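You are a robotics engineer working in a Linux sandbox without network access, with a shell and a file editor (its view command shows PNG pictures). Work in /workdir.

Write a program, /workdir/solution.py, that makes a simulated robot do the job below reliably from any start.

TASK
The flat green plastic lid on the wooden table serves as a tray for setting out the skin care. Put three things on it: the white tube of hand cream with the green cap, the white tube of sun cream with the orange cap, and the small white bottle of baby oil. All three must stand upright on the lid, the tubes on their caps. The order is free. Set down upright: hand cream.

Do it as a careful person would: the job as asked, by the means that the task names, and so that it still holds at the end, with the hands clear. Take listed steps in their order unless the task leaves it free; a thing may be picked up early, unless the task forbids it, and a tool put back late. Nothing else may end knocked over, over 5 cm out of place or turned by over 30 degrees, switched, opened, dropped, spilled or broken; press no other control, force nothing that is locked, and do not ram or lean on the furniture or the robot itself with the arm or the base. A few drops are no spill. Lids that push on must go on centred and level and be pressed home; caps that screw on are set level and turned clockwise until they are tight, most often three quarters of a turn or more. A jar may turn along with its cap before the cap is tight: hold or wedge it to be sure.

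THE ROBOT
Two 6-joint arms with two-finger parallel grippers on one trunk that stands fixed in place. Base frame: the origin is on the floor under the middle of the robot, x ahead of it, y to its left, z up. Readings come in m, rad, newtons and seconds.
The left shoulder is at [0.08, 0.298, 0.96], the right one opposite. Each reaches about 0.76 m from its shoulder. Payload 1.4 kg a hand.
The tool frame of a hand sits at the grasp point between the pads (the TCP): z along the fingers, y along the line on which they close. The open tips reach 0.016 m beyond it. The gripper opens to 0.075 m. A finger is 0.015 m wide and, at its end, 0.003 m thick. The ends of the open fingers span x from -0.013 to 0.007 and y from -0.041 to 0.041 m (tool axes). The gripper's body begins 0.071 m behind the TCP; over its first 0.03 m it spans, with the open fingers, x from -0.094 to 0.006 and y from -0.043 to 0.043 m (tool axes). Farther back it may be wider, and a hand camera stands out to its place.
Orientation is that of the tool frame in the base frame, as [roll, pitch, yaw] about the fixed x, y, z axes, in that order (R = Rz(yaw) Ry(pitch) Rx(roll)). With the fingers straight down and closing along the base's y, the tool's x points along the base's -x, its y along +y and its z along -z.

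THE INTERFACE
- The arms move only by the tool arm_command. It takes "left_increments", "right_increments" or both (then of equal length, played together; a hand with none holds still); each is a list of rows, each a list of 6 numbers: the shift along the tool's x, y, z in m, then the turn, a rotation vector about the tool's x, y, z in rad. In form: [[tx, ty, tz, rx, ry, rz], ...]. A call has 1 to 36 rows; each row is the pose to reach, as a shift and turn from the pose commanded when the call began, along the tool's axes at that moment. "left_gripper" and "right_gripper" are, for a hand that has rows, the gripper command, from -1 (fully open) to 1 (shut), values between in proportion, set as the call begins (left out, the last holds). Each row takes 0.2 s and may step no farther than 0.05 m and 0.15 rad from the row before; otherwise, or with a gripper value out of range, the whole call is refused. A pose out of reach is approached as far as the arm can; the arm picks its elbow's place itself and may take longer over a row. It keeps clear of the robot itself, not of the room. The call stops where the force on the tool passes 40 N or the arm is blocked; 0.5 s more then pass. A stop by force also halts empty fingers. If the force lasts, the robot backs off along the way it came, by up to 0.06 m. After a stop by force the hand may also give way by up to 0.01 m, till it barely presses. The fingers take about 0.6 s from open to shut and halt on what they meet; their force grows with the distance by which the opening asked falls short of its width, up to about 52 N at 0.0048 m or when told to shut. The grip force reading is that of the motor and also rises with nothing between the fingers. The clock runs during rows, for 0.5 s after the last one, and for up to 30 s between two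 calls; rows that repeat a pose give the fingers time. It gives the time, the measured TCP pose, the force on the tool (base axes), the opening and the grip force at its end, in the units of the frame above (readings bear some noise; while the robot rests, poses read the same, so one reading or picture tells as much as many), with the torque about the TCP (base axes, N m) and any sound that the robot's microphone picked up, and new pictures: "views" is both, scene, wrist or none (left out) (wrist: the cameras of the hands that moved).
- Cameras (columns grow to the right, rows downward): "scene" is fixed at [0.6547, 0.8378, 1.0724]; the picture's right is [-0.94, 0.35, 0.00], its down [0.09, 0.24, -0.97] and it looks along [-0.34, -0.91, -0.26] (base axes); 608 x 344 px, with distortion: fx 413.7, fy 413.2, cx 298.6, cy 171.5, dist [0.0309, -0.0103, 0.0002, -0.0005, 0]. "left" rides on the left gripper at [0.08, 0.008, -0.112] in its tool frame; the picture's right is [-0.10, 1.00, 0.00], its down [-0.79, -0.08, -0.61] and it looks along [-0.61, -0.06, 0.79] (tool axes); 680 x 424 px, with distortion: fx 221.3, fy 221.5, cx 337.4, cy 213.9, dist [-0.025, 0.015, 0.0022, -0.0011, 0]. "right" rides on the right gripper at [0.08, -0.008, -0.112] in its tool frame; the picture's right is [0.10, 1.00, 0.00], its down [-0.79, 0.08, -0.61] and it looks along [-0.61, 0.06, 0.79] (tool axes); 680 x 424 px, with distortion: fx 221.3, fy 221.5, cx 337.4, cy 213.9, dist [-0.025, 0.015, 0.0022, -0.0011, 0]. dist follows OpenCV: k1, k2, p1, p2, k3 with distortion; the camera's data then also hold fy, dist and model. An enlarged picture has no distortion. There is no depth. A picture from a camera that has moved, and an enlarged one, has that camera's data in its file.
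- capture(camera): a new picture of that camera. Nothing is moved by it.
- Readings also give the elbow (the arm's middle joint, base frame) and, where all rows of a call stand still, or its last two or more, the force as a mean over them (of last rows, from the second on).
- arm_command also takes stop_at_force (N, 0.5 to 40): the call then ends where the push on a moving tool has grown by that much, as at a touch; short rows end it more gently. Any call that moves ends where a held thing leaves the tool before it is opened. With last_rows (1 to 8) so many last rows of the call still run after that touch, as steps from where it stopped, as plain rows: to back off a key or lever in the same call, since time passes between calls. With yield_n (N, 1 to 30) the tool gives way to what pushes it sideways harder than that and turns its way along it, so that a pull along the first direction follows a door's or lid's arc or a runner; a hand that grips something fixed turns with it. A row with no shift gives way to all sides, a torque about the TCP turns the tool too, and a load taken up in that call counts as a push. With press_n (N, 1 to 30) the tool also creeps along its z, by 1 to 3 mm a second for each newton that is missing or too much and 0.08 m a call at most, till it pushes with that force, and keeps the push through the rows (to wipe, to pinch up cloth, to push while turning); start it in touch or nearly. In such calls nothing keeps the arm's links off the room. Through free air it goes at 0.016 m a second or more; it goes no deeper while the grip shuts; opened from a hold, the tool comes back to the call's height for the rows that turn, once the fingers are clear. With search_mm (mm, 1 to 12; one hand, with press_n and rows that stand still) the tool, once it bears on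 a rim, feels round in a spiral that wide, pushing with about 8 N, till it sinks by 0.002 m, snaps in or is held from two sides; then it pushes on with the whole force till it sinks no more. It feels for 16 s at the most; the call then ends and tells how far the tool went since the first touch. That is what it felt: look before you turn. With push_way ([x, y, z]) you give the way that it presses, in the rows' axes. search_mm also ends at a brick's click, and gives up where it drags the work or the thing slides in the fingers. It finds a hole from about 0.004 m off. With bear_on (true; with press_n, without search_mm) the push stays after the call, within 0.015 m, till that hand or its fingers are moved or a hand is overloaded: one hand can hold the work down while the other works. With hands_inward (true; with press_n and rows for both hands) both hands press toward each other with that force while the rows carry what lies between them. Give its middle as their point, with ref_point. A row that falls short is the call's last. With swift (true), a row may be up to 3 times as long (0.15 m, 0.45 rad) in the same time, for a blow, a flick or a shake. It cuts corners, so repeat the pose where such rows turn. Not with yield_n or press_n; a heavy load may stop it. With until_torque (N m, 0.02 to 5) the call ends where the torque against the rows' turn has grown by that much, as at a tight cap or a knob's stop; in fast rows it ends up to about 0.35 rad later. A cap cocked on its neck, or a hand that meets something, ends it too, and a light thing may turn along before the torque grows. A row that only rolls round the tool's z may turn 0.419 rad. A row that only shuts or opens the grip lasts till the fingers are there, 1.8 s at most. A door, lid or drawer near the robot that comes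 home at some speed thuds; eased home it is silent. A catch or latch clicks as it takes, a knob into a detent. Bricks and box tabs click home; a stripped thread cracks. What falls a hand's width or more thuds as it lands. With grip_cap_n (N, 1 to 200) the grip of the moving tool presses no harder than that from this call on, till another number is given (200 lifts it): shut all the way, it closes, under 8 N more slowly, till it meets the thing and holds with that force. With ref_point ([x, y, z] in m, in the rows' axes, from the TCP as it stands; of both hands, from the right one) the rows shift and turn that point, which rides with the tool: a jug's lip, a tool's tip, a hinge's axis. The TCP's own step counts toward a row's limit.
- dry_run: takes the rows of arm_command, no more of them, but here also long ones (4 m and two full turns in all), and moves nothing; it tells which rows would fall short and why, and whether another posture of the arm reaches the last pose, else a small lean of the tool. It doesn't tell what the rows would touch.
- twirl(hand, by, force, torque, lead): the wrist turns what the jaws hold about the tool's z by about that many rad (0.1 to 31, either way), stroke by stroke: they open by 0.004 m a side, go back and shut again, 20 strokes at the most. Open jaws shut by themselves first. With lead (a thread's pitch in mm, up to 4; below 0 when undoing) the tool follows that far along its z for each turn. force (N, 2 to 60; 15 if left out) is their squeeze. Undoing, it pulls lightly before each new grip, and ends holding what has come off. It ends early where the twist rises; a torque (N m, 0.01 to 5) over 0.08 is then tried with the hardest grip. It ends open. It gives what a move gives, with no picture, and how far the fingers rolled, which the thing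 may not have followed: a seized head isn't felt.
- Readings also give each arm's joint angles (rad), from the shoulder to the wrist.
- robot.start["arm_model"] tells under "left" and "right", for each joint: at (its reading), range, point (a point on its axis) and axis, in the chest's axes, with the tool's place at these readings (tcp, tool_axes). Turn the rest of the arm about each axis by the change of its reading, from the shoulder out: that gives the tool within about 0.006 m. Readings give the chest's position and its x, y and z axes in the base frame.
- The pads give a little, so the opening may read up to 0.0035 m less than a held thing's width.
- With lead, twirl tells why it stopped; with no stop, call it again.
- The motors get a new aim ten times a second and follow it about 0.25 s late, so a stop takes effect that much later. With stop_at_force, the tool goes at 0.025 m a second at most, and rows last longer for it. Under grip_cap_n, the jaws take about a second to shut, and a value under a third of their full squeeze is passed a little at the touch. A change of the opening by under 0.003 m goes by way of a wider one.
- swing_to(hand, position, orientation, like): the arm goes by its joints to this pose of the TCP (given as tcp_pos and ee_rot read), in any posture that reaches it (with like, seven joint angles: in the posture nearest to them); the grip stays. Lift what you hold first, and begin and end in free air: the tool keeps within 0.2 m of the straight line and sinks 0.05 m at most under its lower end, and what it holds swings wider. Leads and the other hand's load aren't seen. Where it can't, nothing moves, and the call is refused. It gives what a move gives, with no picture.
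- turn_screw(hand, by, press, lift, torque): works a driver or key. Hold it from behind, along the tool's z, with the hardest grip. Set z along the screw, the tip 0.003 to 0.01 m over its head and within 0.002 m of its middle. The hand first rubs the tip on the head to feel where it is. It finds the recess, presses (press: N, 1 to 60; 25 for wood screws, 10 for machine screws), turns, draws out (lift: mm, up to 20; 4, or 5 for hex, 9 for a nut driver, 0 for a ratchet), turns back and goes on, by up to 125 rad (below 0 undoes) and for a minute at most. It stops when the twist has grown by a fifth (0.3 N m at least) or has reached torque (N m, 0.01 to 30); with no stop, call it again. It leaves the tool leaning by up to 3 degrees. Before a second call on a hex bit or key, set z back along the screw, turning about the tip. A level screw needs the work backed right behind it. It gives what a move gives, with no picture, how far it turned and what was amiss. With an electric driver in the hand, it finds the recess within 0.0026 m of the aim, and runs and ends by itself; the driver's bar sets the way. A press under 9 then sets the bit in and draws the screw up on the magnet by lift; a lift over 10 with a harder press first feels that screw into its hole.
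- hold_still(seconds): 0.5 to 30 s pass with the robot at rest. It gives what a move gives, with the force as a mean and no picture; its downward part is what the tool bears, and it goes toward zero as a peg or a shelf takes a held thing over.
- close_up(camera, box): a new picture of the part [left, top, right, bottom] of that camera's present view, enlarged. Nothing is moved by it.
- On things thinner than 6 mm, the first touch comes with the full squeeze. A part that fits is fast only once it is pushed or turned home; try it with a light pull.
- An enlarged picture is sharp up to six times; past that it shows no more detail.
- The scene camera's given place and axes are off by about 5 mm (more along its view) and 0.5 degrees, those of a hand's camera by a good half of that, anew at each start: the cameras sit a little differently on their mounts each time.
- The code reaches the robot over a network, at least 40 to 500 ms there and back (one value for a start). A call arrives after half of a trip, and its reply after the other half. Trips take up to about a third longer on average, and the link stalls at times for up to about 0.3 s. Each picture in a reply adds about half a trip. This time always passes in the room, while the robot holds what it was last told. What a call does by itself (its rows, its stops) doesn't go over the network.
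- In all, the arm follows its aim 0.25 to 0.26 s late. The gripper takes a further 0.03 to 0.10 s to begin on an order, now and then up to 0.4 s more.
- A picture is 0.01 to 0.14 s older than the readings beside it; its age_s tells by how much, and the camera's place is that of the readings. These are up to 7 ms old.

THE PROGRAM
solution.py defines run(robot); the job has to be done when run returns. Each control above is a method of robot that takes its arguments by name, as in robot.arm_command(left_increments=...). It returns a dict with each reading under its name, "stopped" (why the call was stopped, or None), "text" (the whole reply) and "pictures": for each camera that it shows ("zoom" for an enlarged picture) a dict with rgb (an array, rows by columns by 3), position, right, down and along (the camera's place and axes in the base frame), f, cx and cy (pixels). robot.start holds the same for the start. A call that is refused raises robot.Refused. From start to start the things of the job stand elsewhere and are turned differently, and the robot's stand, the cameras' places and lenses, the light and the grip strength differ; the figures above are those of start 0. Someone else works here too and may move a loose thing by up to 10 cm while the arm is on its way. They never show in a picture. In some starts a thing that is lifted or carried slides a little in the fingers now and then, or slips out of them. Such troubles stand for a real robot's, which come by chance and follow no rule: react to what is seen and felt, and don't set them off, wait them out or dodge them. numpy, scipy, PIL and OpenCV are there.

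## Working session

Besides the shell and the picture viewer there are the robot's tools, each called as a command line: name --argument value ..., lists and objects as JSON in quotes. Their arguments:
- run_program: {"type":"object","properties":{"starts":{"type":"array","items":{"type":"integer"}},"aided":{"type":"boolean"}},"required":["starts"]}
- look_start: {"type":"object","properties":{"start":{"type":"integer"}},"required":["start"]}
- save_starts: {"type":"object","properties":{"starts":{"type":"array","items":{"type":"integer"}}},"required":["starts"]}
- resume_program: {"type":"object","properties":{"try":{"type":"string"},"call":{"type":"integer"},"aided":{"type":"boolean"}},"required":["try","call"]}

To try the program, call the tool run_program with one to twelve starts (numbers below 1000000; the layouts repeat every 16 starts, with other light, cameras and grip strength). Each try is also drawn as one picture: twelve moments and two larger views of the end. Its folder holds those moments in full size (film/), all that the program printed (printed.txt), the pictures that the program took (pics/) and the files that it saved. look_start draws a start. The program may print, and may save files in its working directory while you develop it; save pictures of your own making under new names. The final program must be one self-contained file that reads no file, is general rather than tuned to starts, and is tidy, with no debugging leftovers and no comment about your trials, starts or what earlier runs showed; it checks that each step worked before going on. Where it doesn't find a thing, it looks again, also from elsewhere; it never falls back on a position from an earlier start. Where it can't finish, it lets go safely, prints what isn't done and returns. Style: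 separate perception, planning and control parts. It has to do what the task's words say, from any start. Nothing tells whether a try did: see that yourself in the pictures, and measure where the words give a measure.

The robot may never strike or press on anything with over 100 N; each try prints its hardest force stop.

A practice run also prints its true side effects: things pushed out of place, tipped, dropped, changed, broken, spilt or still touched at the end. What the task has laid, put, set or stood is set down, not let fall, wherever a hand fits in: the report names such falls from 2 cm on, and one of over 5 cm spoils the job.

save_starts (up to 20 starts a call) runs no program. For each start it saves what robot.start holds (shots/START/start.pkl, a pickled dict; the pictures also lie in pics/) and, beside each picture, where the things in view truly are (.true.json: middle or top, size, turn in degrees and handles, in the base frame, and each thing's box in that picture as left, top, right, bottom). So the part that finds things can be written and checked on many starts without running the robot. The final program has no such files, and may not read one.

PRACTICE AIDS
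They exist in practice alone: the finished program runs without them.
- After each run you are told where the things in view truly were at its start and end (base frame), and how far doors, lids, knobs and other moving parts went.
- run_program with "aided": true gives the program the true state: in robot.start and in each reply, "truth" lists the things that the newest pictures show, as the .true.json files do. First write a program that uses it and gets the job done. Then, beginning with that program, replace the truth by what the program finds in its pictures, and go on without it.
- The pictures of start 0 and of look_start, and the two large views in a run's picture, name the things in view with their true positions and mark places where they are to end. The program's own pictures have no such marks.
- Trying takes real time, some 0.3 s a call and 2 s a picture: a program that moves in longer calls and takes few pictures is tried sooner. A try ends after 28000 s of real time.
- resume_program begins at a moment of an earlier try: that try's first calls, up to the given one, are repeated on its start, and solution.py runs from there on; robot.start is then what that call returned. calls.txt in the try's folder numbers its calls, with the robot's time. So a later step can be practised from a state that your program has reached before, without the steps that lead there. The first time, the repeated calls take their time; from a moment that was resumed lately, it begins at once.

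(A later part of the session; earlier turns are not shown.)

```bash
cd /workdir && cat dev/kin.py dev/lib.py dev/lib2.py dev/load.py dev/t2.py dev/sheet.py
```

```text
import numpy as np, pickle
from scipy.spatial.transform import Rotation as Rot
def rotm(v):
    a=np.linalg.norm(v)
    if a<1e-12: return np.eye(3)
    k=np.asarray(v)/a
    K=np.array([[0,-k[2],k[1]],[k[2],0,-k[0]],[-k[1],k[0],0]])
    return np.eye(3)+np.sin(a)*K+(1-np.cos(a))*K@K
class Arm:
    def __init__(s,start,side):
        m=start['arm_model'][side]
        s.idx=[0,1,3,4,5,6]
        c=np.array(start['chest position'])
        s.at=np.array(m['at'])[s.idx]; s.rng=np.array(m['range'])[s.idx]
        s.pt=np.array(m['point'])[s.idx]+c; ax=np.array(m['axis'])[s.idx]; s.ax=ax/np.linalg.norm(ax,axis=1)[:,None]
        s.tcp=np.array(m['tcp'])+c; s.R=np.array(m['tool_axes']).T
    def fk(s,q):
        R=np.eye(3);t=np.zeros(3);P=[];A=[]
        for i in range(6):
            P.append(R@s.pt[i]+t);A.append(R@s.ax[i])
            Ri=rotm(s.ax[i]*(q[i]-s.at[i]))
            t=t+R@(s.pt[i]-Ri@s.pt[i]);R=R@Ri
        return R@s.tcp+t,R@s.R,np.array(P),np.array(A)
    def ik(s,p,R,q0=None,margin=0.03):
        q=(s.at if q0 is None else q0).copy()
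        for it in range(80):
            pp,RR,P,A=s.fk(q)
            e=np.r_[p-pp,0.2*Rot.from_matrix(R@RR.T).as_rotvec()]
            if np.linalg.norm(e)<2e-4: return q
            J=np.vstack([np.cross(A,pp-P).T,0.2*A.T])
            dq=J.T@np.linalg.solve(J@J.T+1e-5*np.eye(6),e)
            dq*=min(1,0.3/np.abs(dq).max())
            q=np.clip(q+dq,s.rng[:,0]+margin,s.rng[:,1]-margin)
        return None
def toolR(az,tilt):
    z=np.array([np.sin(tilt)*np.cos(az),np.sin(tilt)*np.sin(az),-np.cos(tilt)])
    y=np.array([-np.sin(az),np.cos(az),0])
    return np.c_[np.cross(y,z),y,z]
if __name__=='__main__':
    d=pickle.load(open('shots/0/start.pkl','rb'))
    a=Arm(d,'left')
    print(a.R, Rot.from_euler('xyz',d['left_ee_rot']).as_matrix())
    np.set_printoptions(precision=2,suppress=True)
    for tilt in [0,20,30,35,40,45,50,60]:
      for dev in [0,30,45,60,90]:
        ok=[]
        for r in np.arange(0.2,0.8,0.01):
            q=a.ik(np.array([0.06+r,0.3,0.85]),toolR(np.radians(dev),np.radians(tilt)))
            if q is not None: ok.append((r,q))
        if ok: print(tilt,dev,round(ok[0][0],2),round(ok[-1][0],2),ok[0][1],ok[-1][1])
import numpy as np, pickle, cv2, os
from scipy.spatial.transform import Rotation as Rot
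np.set_printoptions(precision=4,suppress=True,linewidth=200)
def toolR(az,tilt):
    az=np.radians(az);tilt=np.radians(tilt)
    z=np.array([np.sin(tilt)*np.cos(az),np.sin(tilt)*np.sin(az),-np.cos(tilt)])
    y=np.array([-np.sin(az),np.cos(az),0])
    return np.c_[np.cross(y,z),y,z]
class X:
    def __init__(s,robot):
        s.r=robot; s.last=robot.start; s.log=[]; s.truth={}
        s.cmd={h:s.pose(h) for h in ('left','right')}
        s.note('start',robot.start)
    def note(s,tag,rep):
        if 'left_tcp_pos' in rep: s.last=rep
        for t in rep.get('truth') or []: s.truth[t['name']]=t
        s.log.append((tag,rep)); return rep
    def pose(s,h):
        return np.array(s.last[h+'_tcp_pos']),Rot.from_euler('xyz',s.last[h+'_ee_rot']).as_matrix()
    def move(s,h,p,R=None,step=0.03,tag='',hold=0,**kw):
        p0,R0=s.cmd[h]
        if R is None: R=R0
        p=np.array(p,float)
        d=R0.T@(p-p0); w=Rot.from_matrix(R0.T@R).as_rotvec()
        n=int(max(1,np.ceil(np.linalg.norm(d)/step),np.ceil(np.linalg.norm(w)/0.12)))
        rows=[list(map(float,np.r_[d,w]*(i+1)/n)) for i in range(n)]
        rows+= [rows[-1]]*hold
        if 'grip' in kw: kw[h+'_gripper']=kw.pop('grip')
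        rep=s.note(tag,s.r.arm_command(**{h+'_increments':rows},**kw))
        s.cmd[h]=(p,R)
        pm,Rm=s.pose(h)
        print(tag,h,'t',rep['t'],'cmd',p,'err',(pm-p)*1000,'rot',np.degrees(Rot.from_matrix(Rm@R.T).as_rotvec()).round(1),'F',rep[h+'_wrist_force'],'gap',rep[h+'_finger_gap'],rep[h+'_gripper_force'],rep['stopped'])
        return rep
    def show(s,*names):
        for n,t in s.truth.items():
            if any(k in n for k in names): print('    ',n,t['centre'],t['yaw'],t['tilt'],t['foot_top_z'])
    def save(s,name='log.pkl'):
        pickle.dump(s.log,open(name,'wb'))
K6=np.r_[[1000]*3,[57.3]*3]
class Y(X):
    def __init__(s,robot):
        super().__init__(robot); s.corr={h:Pose([0,0,0]) for h in ('left','right')}; s.n=0; s.held=None; s.first={'left':True,'right':True}
    def true(s,h): return Pose(*s.pose(h))@s.corr[h]
    def look(s,h,rep=None):
        if rep is None or h not in rep.get('pictures',{}): rep=s.note('cap',s.r.capture(camera=h))
        v=View(rep['pictures'][h]); T=Pose(*s.pose(h)); mount=T.inv()@v.pose
        B=[b for n,b in truth_bodies(s.truth.values()).items() if s.truth[n]['tilt']<2 and n!=s.held]
        w=(20,16,12,12,8,8,6,4,3,2,1.5) if s.first[h] else (10,8,6,4,3,2,1.5); s.first[h]=False
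        cur,info,sd=fit(v,T@s.corr[h]@mount,np.r_[[0.01]*3,[0.04]*3],B,widths=w)
        Tt=cur[0]@mount.inv(); s.corr[h]=T.inv()@Tt
        print('      look: true',Tt.p,'corr',(Tt.minus(T)*K6).round(1),'sd',(sd[:6]*K6).round(1))
        cv2.imwrite(f'fit{s.n:02d}.png',draw(v,info,1)); s.n+=1
    def goto(s,h,p,R,look=True,**kw):
        T=s.true(h); d=Pose(p,R).minus(T); c=Pose(*s.cmd[h])
        Rc=rotm(d[3:])@c.R
        pr=(Pose(p,R)@s.corr[h].inv()).p
        rep=s.move(h,c.p+pr-s.pose(h)[0],Rc,**({'views':'wrist'} if look and 'views' not in kw else {}),**kw)
        if look:
            s.look(h,rep); print('      left over',(s.true(h).minus(Pose(p,R))*K6).round(1))
        return rep
    def zoom(s,P,half=60):
        v=View(s.r.start['pictures']['scene']) if not hasattr(s,'sv') else s.sv; s.sv=v
        u=v.project(np.array(P))[0]
        return s.note('zoom',s.r.close_up(camera='scene',box=[int(max(0,u[0]-half)),int(max(0,u[1]-half)),int(min(607,u[0]+half)),int(min(343,u[1]+half))]))
    def cycle(s,h,name,az,tilt,height,dest,daz,back=0.0,cap=200):
        t=s.truth[name]; F=np.array(t['centre'][:2]+[t['foot_top_z'][0]]); R=toolR(az,tilt); fw=np.array([np.cos(np.radians(az)),np.sin(np.radians(az)),0])
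        print('=====',name,'skew',(t['yaw']-az+90)%180-90,'height',height)
        G=F+[0,0,height]-back*fw
        p,R0=s.cmd[h]
        s.goto(h,G-R[:,2]*0.15+[0,0,0.03],R,tag='pre',grip=-1,step=0.04)
        s.goto(h,G-R[:,2]*0.07,R,tag='pre2')
        s.goto(h,G-R[:,2]*0.02,R,tag='pre3',step=0.015)
        s.goto(h,G,R,tag='at',step=0.01); s.show(name)
        s.held=name
        s.move(h,*s.cmd[h],hold=6,grip=1,grip_cap_n=cap,tag='close',views='wrist'); s.show(name)
        s.zoom(G)
        s.goto(h,G+[0,0,0.035],R,tag='lift',step=0.01); s.show(name)
        s.zoom(G)
        R2=toolR(daz,tilt); fw2=np.array([np.cos(np.radians(daz)),np.sin(np.radians(daz)),0])
        D=np.array([dest[0],dest[1],0.752+height])-back*fw2
        s.goto(h,D+[0,0,0.035],R2,tag='over',step=0.02); s.show(name)
        s.goto(h,D+[0,0,0.02],R2,tag='low',step=0.01); s.show(name)
        s.goto(h,D+[0,0,0.008],R2,tag='low',step=0.004); s.show(name)
        s.goto(h,D+[0,0,0.000],R2,tag='low',step=0.004); s.show(name)
        s.zoom(D)
        s.move(h,*s.cmd[h],hold=4,grip=-1,tag='open',views='wrist'); s.show(name)
        s.held=None
        s.goto(h,D-R2[:,2]*0.1,R2,tag='back',step=0.02); s.show(name)
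        s.move(h,s.cmd[h][0]+[0,0,0.1],tag='up')
import glob, pickle, json, sys, time
for _f in sorted(glob.glob('/workdir/src/*.py')): exec(compile(open(_f).read(),_f,'exec'))
sys.path.insert(0,'/workdir/dev')
from sheet import sheet
np.set_printoptions(precision=1,suppress=True,linewidth=200)
K6=np.r_[[1000]*3,[57.3]*3]
NAMES={'hand cream':'hand cream tube','sun cream':'sun cream tube','baby oil':'baby oil bottle'}
def true_scene(things):
    d={t['name']:t for t in things}; S=Scene()
    if 'green box lid' in d: t=d['green box lid']; S.tray=standing(t['centre'],(t['yaw']+90)*DEG)
    for th in THINGS:
        t=d.get(NAMES[th.name])
        if t: S.poses[th]=standing(t['centre'],t['yaw']*DEG,t['foot_top_z'][0])
    return S
def shot(s):
    d=pickle.load(open(f'/workdir/shots/{s}/start.pkl','rb')); th=[]
    for c in ['scene','left','right']: th+=json.load(open(f'/workdir/shots/{s}/pics/000_{c}.true.json'))['things']
    return d,true_scene(th)
def rd(r,h): return Pose(r[h+'_tcp_pos'],Rotation.from_euler('xyz',r[h+'_ee_rot']).as_matrix())
def overlay(view,items,k=1,hid=True):
    im=cv2.resize(np.clip(view.rgb[:,:,::-1],0,255).astype(np.uint8),None,fx=k,fy=k,interpolation=cv2.INTER_CUBIC)
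    if hid:
        cs,_=cv2.findContours(cv2.resize(view.hidden,None,fx=k,fy=k,interpolation=cv2.INTER_NEAREST),cv2.RETR_LIST,cv2.CHAIN_APPROX_NONE); cv2.drawContours(im,cs,-1,(255,255,0),1)
    for shape,pose in items:
        if pose is None: continue
        P,uv,n=outline(view,shape,pose)
        if len(P)<2: continue
        off,q=find_edges(view,uv,n,1.5,shape is TRAY)
        for a,c,d in zip(uv,off,q):
            if np.abs(a).max()<3000: cv2.circle(im,tuple(int(round((v+0.5)*k-0.5)) for v in a),1,(0,0,255) if abs(c)<1.5 and d>0.3 else (255,0,0),-1)
    return im
exec(open('/workdir/dev/load.py').read())
ims=[]
for s in range(36):
    d,T=shot(s); S=Scene(); t0=time.time()
    v=View(d['pictures']['scene'])
    ok=locate_camera(v,S,spread(0.006,0.005,0.5*DEG,0.5*DEG),[])
    line=f'{s:2d} tray {ok}'
    if not ok: print(line); continue
    e=S.tray.minus(T.tray)*K6; line+=f' {e[0]:4.0f} {e[1]:4.0f} {e[5]:4.1f} |'
    al=T.tray@S.tray.inv()
    def rep(v):
        global line
        for th in THINGS:
            q,p=find_thing(v,S,th)
            if q: 
                S.poses[th]=p; e=(al@p).minus(T.poses[th])*K6
                line+=f' q{q:.2f} {e[0]:4.0f} {e[1]:4.0f} {wrap(e[5],180)*th.is_tube:4.0f}|'
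            else: line+=' '*20+'|'
    rep(v)
    if s in map(int,sys.argv[1:]): ims.append(overlay(v,[(TRAY,S.tray)]+[(t.shape,p) for t,p in S.poses.items()]))
    v=View(d['pictures']['left']); H=rd(d,'left'); fo=finger_offset(v,H,0.075); hide_hand(v,H.shifted(H.R[:,1]*fo),0.075); p0=v.pose
    ok=locate_camera(v,S,spread(0.012,0.012,2.7*DEG,2.7*DEG),list(S.poses.items()))
    line+=f'| fo {fo*1000:4.1f} {ok} {np.linalg.norm(v.pose.minus(p0)[3:])/DEG:.1f}'
    rep(v)
    if s in map(int,sys.argv[1:]): ims.append(overlay(v,[(TRAY,S.tray)]+[(t.shape,p) for t,p in S.poses.items()]))
    print(line,f'{time.time()-t0:.1f}s')
if ims: sheet(ims,2,'dev/z.png')
import sys, cv2, numpy as np, glob
def sheet(ims,cols,out,scale=1.0):
    H=max(i.shape[0] for i in ims); W=max(i.shape[1] for i in ims)
    ims=[cv2.copyMakeBorder(i,0,H-i.shape[0],0,W-i.shape[1],0) for i in ims]
    while len(ims)%cols: ims.append(np.zeros_like(ims[0]))
    M=np.vstack([np.hstack(ims[i:i+cols]) for i in range(0,len(ims),cols)])
    if scale!=1: M=cv2.resize(M,None,fx=scale,fy=scale,interpolation=cv2.INTER_AREA)
    cv2.imwrite(out,M)
if __name__=='__main__':
    run=sys.argv[1]; cols=int(sys.argv[2]); scale=float(sys.argv[3]); ims=[]
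    for n in sys.argv[4:]:
        for f in sorted(glob.glob(f'{run}/pics/{n}*.png')):
            im=cv2.imread(f); cv2.putText(im,f.split('/')[-1][:-4],(5,20),0,0.6,(0,0,255),2); ims.append(im)
    sheet(ims,cols,'dev/z.png',scale)
```

View /workdir/dev/z.png

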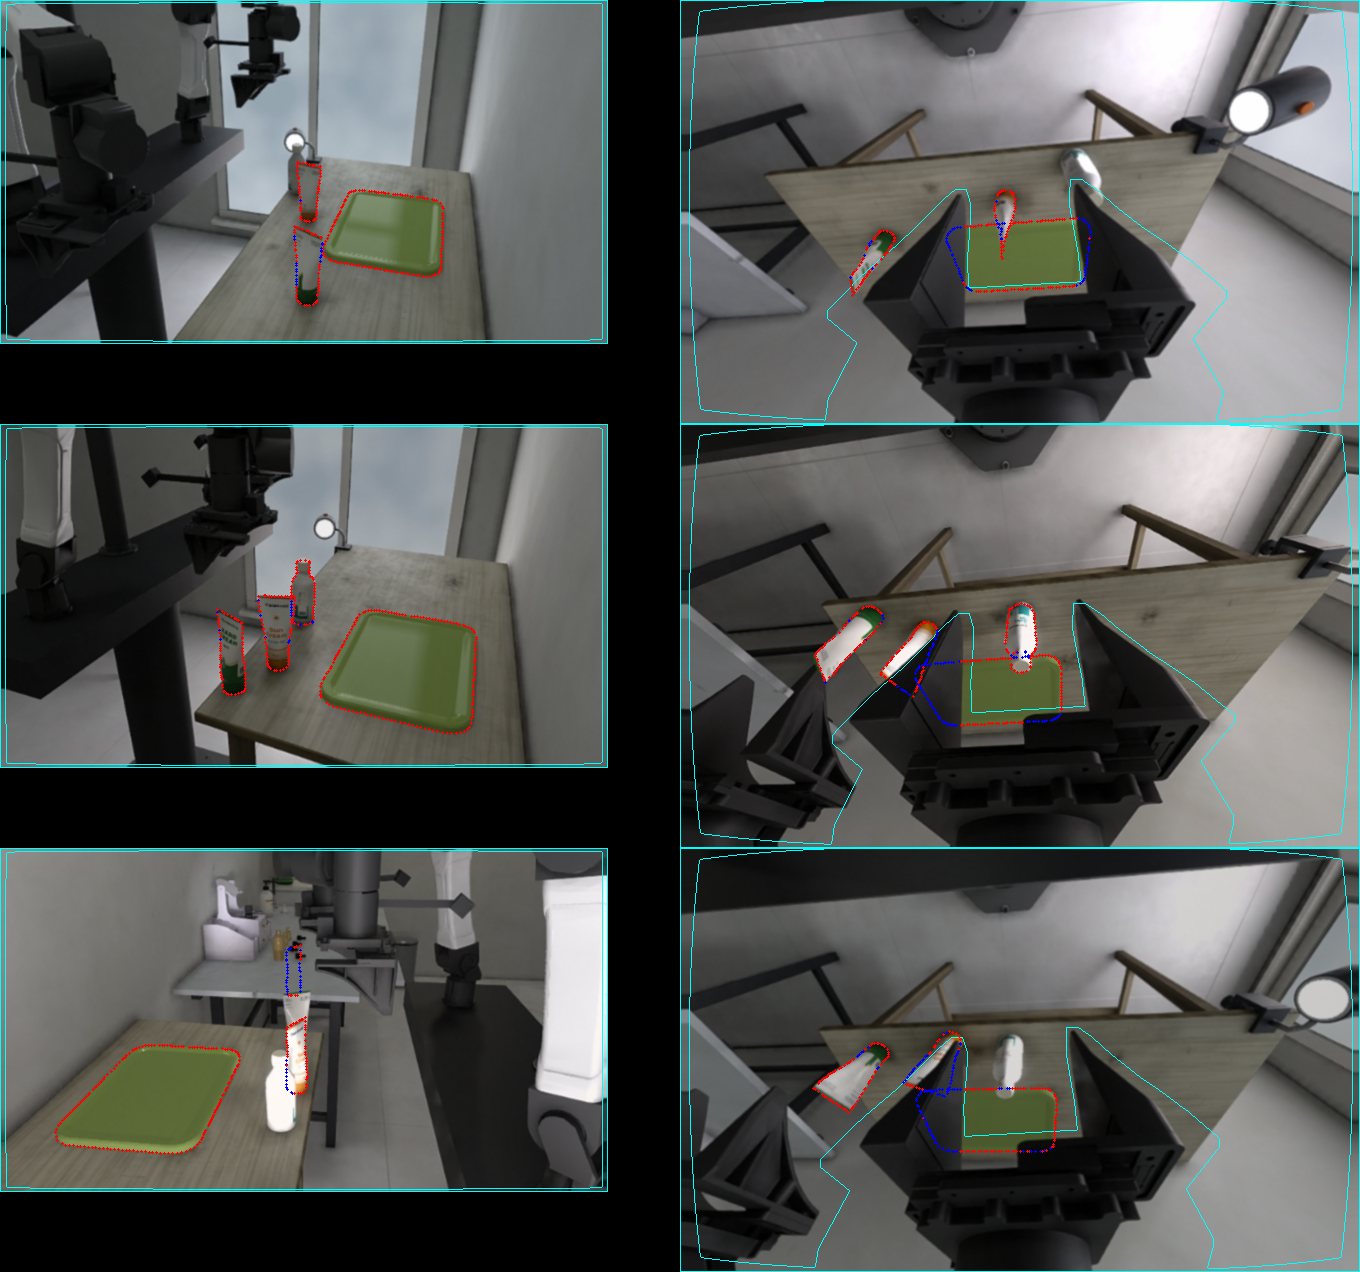

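```bash
cd /workdir && cat runs/005_start0/printed.txt | cut -c1-220 | head -70; ls runs/005_start0 runs/005_start0/pics | head -120 | tr '\n' ' '; python3 -c "
import pickle
d=pickle.load(open('shots/0/start.pkl','rb'))
print(d.keys()); print(d['arm_model']['left']); print(d['text'][:1500])"
```

```text
up left t 1.6 cmd [0.3  0.2  1.05] err [-0.8 -0.2 -2.9] rot [-0.1  0.9  0.5] F [-1.3, 1.0, -2.3] gap 0.0751 0.1 None
      look: true [0.2954 0.2086 1.0486] corr [-3.8  8.8  1.5  0.5  3.7  2.8] sd [1.  1.5 1.1 0.2 0.2 0.1]
===== hand cream tube skew 20.0 height 0.093 cap 20
     hand cream tube [0.489, -0.029, 0.822] -13.0 0 [0.752, 0.892]
pre left t 4.5 cmd [ 0.4702 -0.0248  0.949 ] err [-2.7501  3.6762  1.6468] rot [-0.   0.5  0.3] F [-6.8, 7.1, -1.5] gap 0.0751 0.0 None
      look: true [ 0.4681 -0.0026  0.9441] corr [ 0.7 18.5 -6.5  1.3  4.8  1.6] sd [1.4 1.9 1.2 0.4 0.3 0.2]
      left over [ 0.1 12.8 -0.9  0.6  0.3 -0.7]
pre2 left t 6.3 cmd [ 0.4786 -0.0429  0.8801] err [ 2.0608 -0.269   7.4313] rot [-0.5 -0.5 -0.5] F [3.7, -2.0, 1.6] gap 0.0751 0.0 None
      look: true [ 0.4812 -0.0232  0.8795] corr [ 0.5 20.  -8.   1.2  4.5  1.5] sd [1.2 1.3 1.2 0.5 0.3 0.2]
      left over [ 4.8 -2.4  4.5 -0.5 -1.3 -0.9]
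at left t 8.1 cmd [ 0.4827 -0.046   0.8454] err [-1.8859  1.9451  2.577 ] rot [ 0.2  0.1 -0.3] F [-3.2, 3.5, 0.5] gap 0.0751 0.1 None
at left t 8.9 cmd [ 0.4866 -0.0483  0.8503] err [0.6673 1.4592 2.9226] rot [ 0.  -0.3 -0. ] F [-4.1, 2.7, 1.3] gap 0.0751 0.0 None
close left t 12.9 cmd [ 0.4866 -0.0483  0.8503] err [1.4673 0.1592 4.4226] rot [-0.1 -0.5  0. ] F [-0.1, 0.1, 0.8] gap 0.0235 18.0 None
     hand cream tube [0.487, -0.035, 0.822] -23.0 0 [0.752, 0.892]
lift left t 16.9 cmd [ 0.4866 -0.0483  0.9003] err [ -2.9327   4.1592 -15.4774] rot [1.5 1.3 0.1] F [0.0, 0.6, -1.8] gap 0.0235 17.7 None
     hand cream tube [0.481, -0.03, 0.852] -23.0 2 [0.78, 0.923]
carry left t 18.2 cmd [ 0.5366 -0.0483  0.9003] err [-2.6327  1.8592 -2.0774] rot [0.4 0.3 0.4] F [-9.4, 6.6, -4.1] gap 0.0235 18.2 None
carry left t 24.5 cmd [ 0.4866 -0.0483  0.9003] err [ -2.4327   2.7592 -11.0774] rot [ 1.2  1.5 -0.3] F [4.6, -3.9, -0.7] gap 0.0235 17.5 None
     hand cream tube [0.482, -0.032, 0.856] -23.0 2 [0.785, 0.927]
down left t 27.4 cmd [ 0.4866 -0.0483  0.8473] err [ 0.4673 -0.4408  6.7226] rot [-0.2 -0.2 -0.5] F [1.2, -0.7, 3.4] gap 0.0235 17.3 None
open left t 29.1 cmd [ 0.4866 -0.0483  0.8473] err [1.8673 0.0592 6.7226] rot [-0.4 -0.6  0. ] F [-0.9, 1.0, 0.5] gap 0.0751 0.2 None
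     hand cream tube [0.486, -0.036, 0.822] -23.0 0 [0.752, 0.892]
up left t 30.6 cmd [ 0.4699 -0.0374  0.9603] err [  0.1408   3.0664 -10.5774] rot [ 0.7  0.5 -0.1] F [-2.0, 3.0, -3.9] gap 0.0751 0.1 None
===== hand cream tube skew 35.0 height 0.093 cap 20
     hand cream tube [0.486, -0.036, 0.822] -23.0 0 [0.752, 0.892]
pre left t 32.0 cmd [ 0.4641 -0.036   0.9634] err [ 0.0112 -0.5001 -0.4317] rot [-0.   0.   0.5] F [4.3, -4.2, 1.4] gap 0.0751 0.0 None
      look: true [ 0.4661 -0.0184  0.9583] corr [ 2.  18.1 -4.7  3.   6.   0.4] sd [2.3 3.1 2.9 1.  0.5 0.7]
      left over [-6.7 -3.6 13.3 -0.8  2.2 -0.4]
pre2 left t 34.0 cmd [ 0.476  -0.0409  0.8798] err [ 0.7814 -1.1613  8.2346] rot [-0.7 -0.3  0.2] F [0.7, -0.1, 3.1] gap 0.0751 0.0 None
      look: true [ 0.4798 -0.0239  0.8804] corr [ 3.  18.2 -7.6  2.5  5.1  1.9] sd [1.  2.5 2.  0.8 0.4 0.2]
      left over [ 1.7 -0.6  5.4 -1.  -1.3  1.1]
at left t 35.8 cmd [ 0.4794 -0.0489  0.8441] err [0.0931 2.9787 2.8413] rot [-0.   0.2  0.7] F [0.3, -0.2, 0.1] gap 0.0751 0.1 None
at left t 36.7 cmd [ 0.4801 -0.053   0.8495] err [1.4047 2.6188 2.5481] rot [ 0.2 -0.1  0.7] F [1.9, 0.3, 0.8] gap 0.0751 0.0 None
close left t 40.7 cmd [ 0.4801 -0.053   0.8495] err [1.3047 1.4188 2.7481] rot [ 0.1 -0.2  0.6] F [0.2, -0.5, 1.4] gap 0.0242 18.1 None
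     hand cream tube [0.483, -0.037, 0.822] -50.0 0 [0.752, 0.892]
lift left t 44.6 cmd [ 0.4801 -0.053   0.8995] err [ -2.5953   5.3188 -16.1519] rot [1.2 1.6 0.6] F [0.5, -0.1, -2.4] gap 0.0242 18.5 None
     hand cream tube [0.477, -0.034, 0.853] -50.0 2 [0.781, 0.924]
carry left t 45.8 cmd [ 0.5301 -0.053   0.8995] err [-1.3953  1.5188 -1.2519] rot [0.2 0.1 0.6] F [-9.5, 5.8, -2.1] gap 0.0242 18.6 None
carry left t 51.8 cmd [ 0.4801 -0.053   0.8995] err [ -2.4953   3.3188 -11.2519] rot [ 1.2  1.7 -0.1] F [4.7, -2.9, -0.1] gap 0.0242 18.3 None
     hand cream tube [0.477, -0.036, 0.857] -50.0 3 [0.786, 0.929]
down left t 54.7 cmd [ 0.4801 -0.053   0.8465] err [0.4047 0.9188 5.4481] rot [-0.1  0.  -0.1] F [-1.8, 2.1, 1.9] gap 0.0242 18.2 None
open left t 56.4 cmd [ 0.4801 -0.053   0.8465] err [1.1047 0.3188 6.0481] rot [-0.2 -0.2 -0.1] F [0.1, 0.2, 2.4] gap 0.0753 0.1 None
     hand cream tube [0.48, -0.039, 0.822] -50.0 0 [0.752, 0.892]
up left t 57.9 cmd [ 0.4695 -0.0361  0.9595] err [  0.0031   0.6578 -10.0519] rot [0.6 0.7 0.2] F [1.3, -0.7, -2.4] gap 0.0753 0.0 None
===== hand cream tube skew -50.0 height 0.093 cap 20
     hand cream tube [0.48, -0.039, 0.822] -50.0 0 [0.752, 0.892]
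pre left t 60.4 cmd [ 0.4688 -0.052   0.9623] err [-0.0239  1.0265  3.6549] rot [-0.7 -0.  -0.2] F [-5.5, 7.5, -2.0] gap 0.0753 0.0 None
      look: true [ 0.4607 -0.0361  0.9635] corr [-8.1 14.9 -2.5  1.   3.   1.3] sd [2.1 0.8 1.6 0.2 0.3 0.2]
      left over [ 5.7  2.9 18.5  3.5 -2.7 -1.1]
pre2 left t 62.4 cmd [ 0.4736 -0.0546  0.8743] err [ 0.8496 -0.9983  8.7732] rot [-0.1 -0.9 -0.2] F [1.5, -1.9, 2.2] gap 0.0753 0.0 None
      look: true [ 0.4714 -0.0405  0.877 ] corr [-3.  15.1 -6.1  1.4  3.3  1.4] sd [0.5 0.5 0.5 0.1 0.2 0.1]
      left over [ 6.4 -1.5  2.   1.  -0.6  0.3]
at left t 64.2 cmd [ 0.4772 -0.053   0.8425] err [ 0.9414 -1.5395  9.1638] rot [-0.2 -0.6  0.1] F [-0.5, -0.9, 4.1] gap 0.0753 0.1 None
at left t 65.1 cmd [ 0.4771 -0.0524  0.8421] err [ 1.1331 -1.3808  6.5545] rot [-0.3 -0.5  0.1] F [2.4, -4.0, 0.7] gap 0.0753 0.0 None
close left t 69.0 cmd [ 0.4771 -0.0524  0.8421] err [ 2.6331 -2.7808  7.2545] rot [-0.7 -0.9  0.1] F [-1.1, -0.1, 1.6] gap 0.0257 18.7 None
     hand cream tube [0.478, -0.041, 0.822] -15.0 1 [0.752, 0.893]
lift left t 72.9 cmd [ 0.4771 -0.0524  0.8921] err [ -3.1669   4.0192 -15.3455] rot [1.4 1.1 0.1] F [0.9, 0.5, -3.1] gap 0.0256 18.8 None
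     hand cream tube [0.471, -0.034, 0.849] -14.0 4 [0.777, 0.922]
carry left t 74.0 cmd [ 0.5271 -0.0524  0.8921] err [-2.3669  2.0192 -0.2455] rot [0.3 0.1 0.4] F [-11.0, 10.2, -3.1] gap 0.0256 17.9 None
carry left t 80.3 cmd [ 0.4771 -0.0524  0.8921] err [ -2.3669   3.1192 -11.1455] rot [ 1.2  1.6 -0.4] F [4.5, -4.4, -0.2] gap 0.0251 15.8 None
     hand cream tube [0.472, -0.034, 0.853] -13.0 5 [0.781, 0.926]
down left t 83.2 cmd [ 0.4771 -0.0524  0.8391] err [ 1.6331 -1.7808 10.3545] rot [-0.6 -0.3 -0.2] F [0.5, -0.7, 2.2] gap 0.0251 16.5 None
open left t 85.3 cmd [ 0.4771 -0.0524  0.8391] err [ 2.1331 -1.5808  9.3545] rot [-0.8 -0.6 -0.2] F [-1.9, 2.6, 1.4] gap 0.0749 0.0 None
     hand cream tube [0.479, -0.032, 0.823] -20.0 2 [0.752, 0.894]
up left t 86.8 cmd [ 0.4571 -0.0524  0.9521] err [ 0.9331  0.5192 -9.3455] rot [ 0.6  0.9 -0.4] F [5.7, -5.4, -0.3] gap 0.0749 0.1 None
===== hand cream tube skew 65.0 height 0.093 cap 20
     hand cream tube [0.479, -0.035, 0.822] -20.0 0 [0.752, 0.892]
pre left t 90.1 cmd [ 0.4612 -0.0149  0.9607] err [-0.6483  0.5149  3.8452] rot [-0.2 -0.3  0.2] F [-8.0, 2.5, -2.6] gap 0.0749 0.1 None
      look: true [ 0.4797 -0.0094  0.9594] corr [19.1  5.  -5.1  3.5 -2.2  1.6] sd [5.8 6.4 5.1 1.7 0.9 1.7]
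      left over [ 2.9  0.7 14.4 -1.1 -0.9  0.9]
runs/005_start0: calls.txt film film.png fit00.png fit01.png fit02.png fit03.png fit04.png fit05.png fit06.png fit07.png fit08.png fit09.png fit10.png fit11.png fit12.png fit13.png fit14.png log.pkl pics printed.txt solution.py  runs/005_start0/pics: 000_left.json 000_left.png 000_right.json 000_right.png 000_scene.json 000_scene.png 002_left.json 002_left.png 003_left.json 003_left.png 004_left.json 004_left.png 008_left.json 008_left.png 010_left.json 010_left.png 013_left.json 013_left.png 016_left.json 016_left.png 019_left.json 019_left.png 020_left.json 020_left.png 024_left.json 024_left.png 025_left.json 025_left.png 028_left.json 028_left.png 031_left.json 031_left.png 034_left.json 034_left.png 035_left.json 035_left.png 039_left.json 039_left.png 040_left.json 040_left.png 043_left.json 043_left.png 046_left.json 046_left.png 049_left.json 049_left.png 050_left.json 050_left.png 054_left.json 054_left.png 056_left.json 056_left.png 058_left.json 058_left.png 061_left.json 061_left.png 064_left.json 064_left.png 065_left.json 065_left.png 068_left.json 068_left.png 070_left.json 070_left.png 072_left.json 072_left.png 075_left.json 075_left.png 077_left.json 077_left.png 079_left.json 079_left.png 082_left.json 082_left.png 083_left.json 083_left.png 086_left.json 086_left.png 089_left.json 089_left.png 092_left.json 092_left.png 093_left.json 093_left.png 097_left.json 097_left.png 098_left.json 098_left.png 101_left.json 101_left.png 104_left.json 104_left.png dict_keys(['stopped', 'text', 't', 'left_tcp_pos', 'left_ee_rot', 'left_wrist_force', 'left_torque', 'left_finger_gap', 'left_gripper_force', 'left_joint angles', 'left_elbow', 'right_tcp_pos', 'right_ee_rot', 'right_wrist_force', 'right_torque', 'right_finger_gap',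 'right_gripper_force', 'right_joint angles', 'right_elbow', 'chest position', 'chest axes', 'pictures', 'arm_model'])
{'at': [0.11764, 0.01309, 0.0, 1.86419, 1.2521, 1.57533, 0.11624], 'range': [[-2.58309, 3.01942], [-1.53589, 2.05949], [0.0, 0.0], [0.03491, 3.05433], [-1.53589, 1.53589], [0.03491, 3.10669], [-2.05949, 2.05949]], 'point': [[0.06, 0.3, -0.0409], [0.0799, 0.2976, 0.0], [0.0799, 0.2976, 0.0], [0.0833, 0.2972, 0.264], [0.3332, 0.2677, 0.2472], [0.3734, 0.2629, 0.1737], [0.3346, 0.2677, 0.138]], 'axis': [[0.0, 0.0, -1.0], [0.1174, 0.9931, 0.0], [0.0, 0.0, 0.0], [0.1174, 0.9931, 0.0], [0.1174, 0.9931, 0.0], [0.993, -0.1174, 0.0121], [-0.0126, -0.0031, 0.9999]], 'slides': [False, False, False, False, False, False, False], 'tcp': [0.2922, 0.2682, 0.0064], 'tool_axes': [[-0.9999, 0.0015, -0.0126], [0.0015, 1.0, 0.0031], [0.0126, 0.0031, -0.9999]]}
t: 0.0
left_tcp_pos: [0.2921, 0.2681, 0.9663]
left_ee_rot: [3.138, 0.012, 3.139]
left_wrist_force: [-0.9, 0.1, -0.6]
left_torque: [0.01, 0.0, 0.0]
left_finger_gap: 0.0751
left_gripper_force: 0.0
left_joint angles: [0.117, 0.014, 0.0, 1.864, 1.251, 1.576, 0.117]
left_elbow: [0.0826, 0.2954, 1.2223]
right_tcp_pos: [0.3062, -0.3839, 0.9661]
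right_ee_rot: [-3.13, -0.003, 3.135]
right_wrist_force: [-0.2, 0.3, 0.0]
right_torque: [-0.04, 0.03, 0.0]
right_finger_gap: 0.0748
right_gripper_force: 0.0
right_joint angles: [-0.276, 0.115, 0.0, 1.759, 1.267, 1.583, -0.269]
right_elbow: [0.1066, -0.3127, 1.2235]
chest position: [0.0, 0.0001, 0.96]
chest axes: [[1.0, -0.0002, 0.0], [0.0002, 1.0, 0.0], [0.0, 0.0, 1.0]]
```

```bash
cd /workdir && python3 dev/sheet.py runs/005_start0 3 0.7 002_left 003_left 004_left 008_left 010_left 013_left 016_left 019_left 020_left && echo ok
```

```text
ok
```

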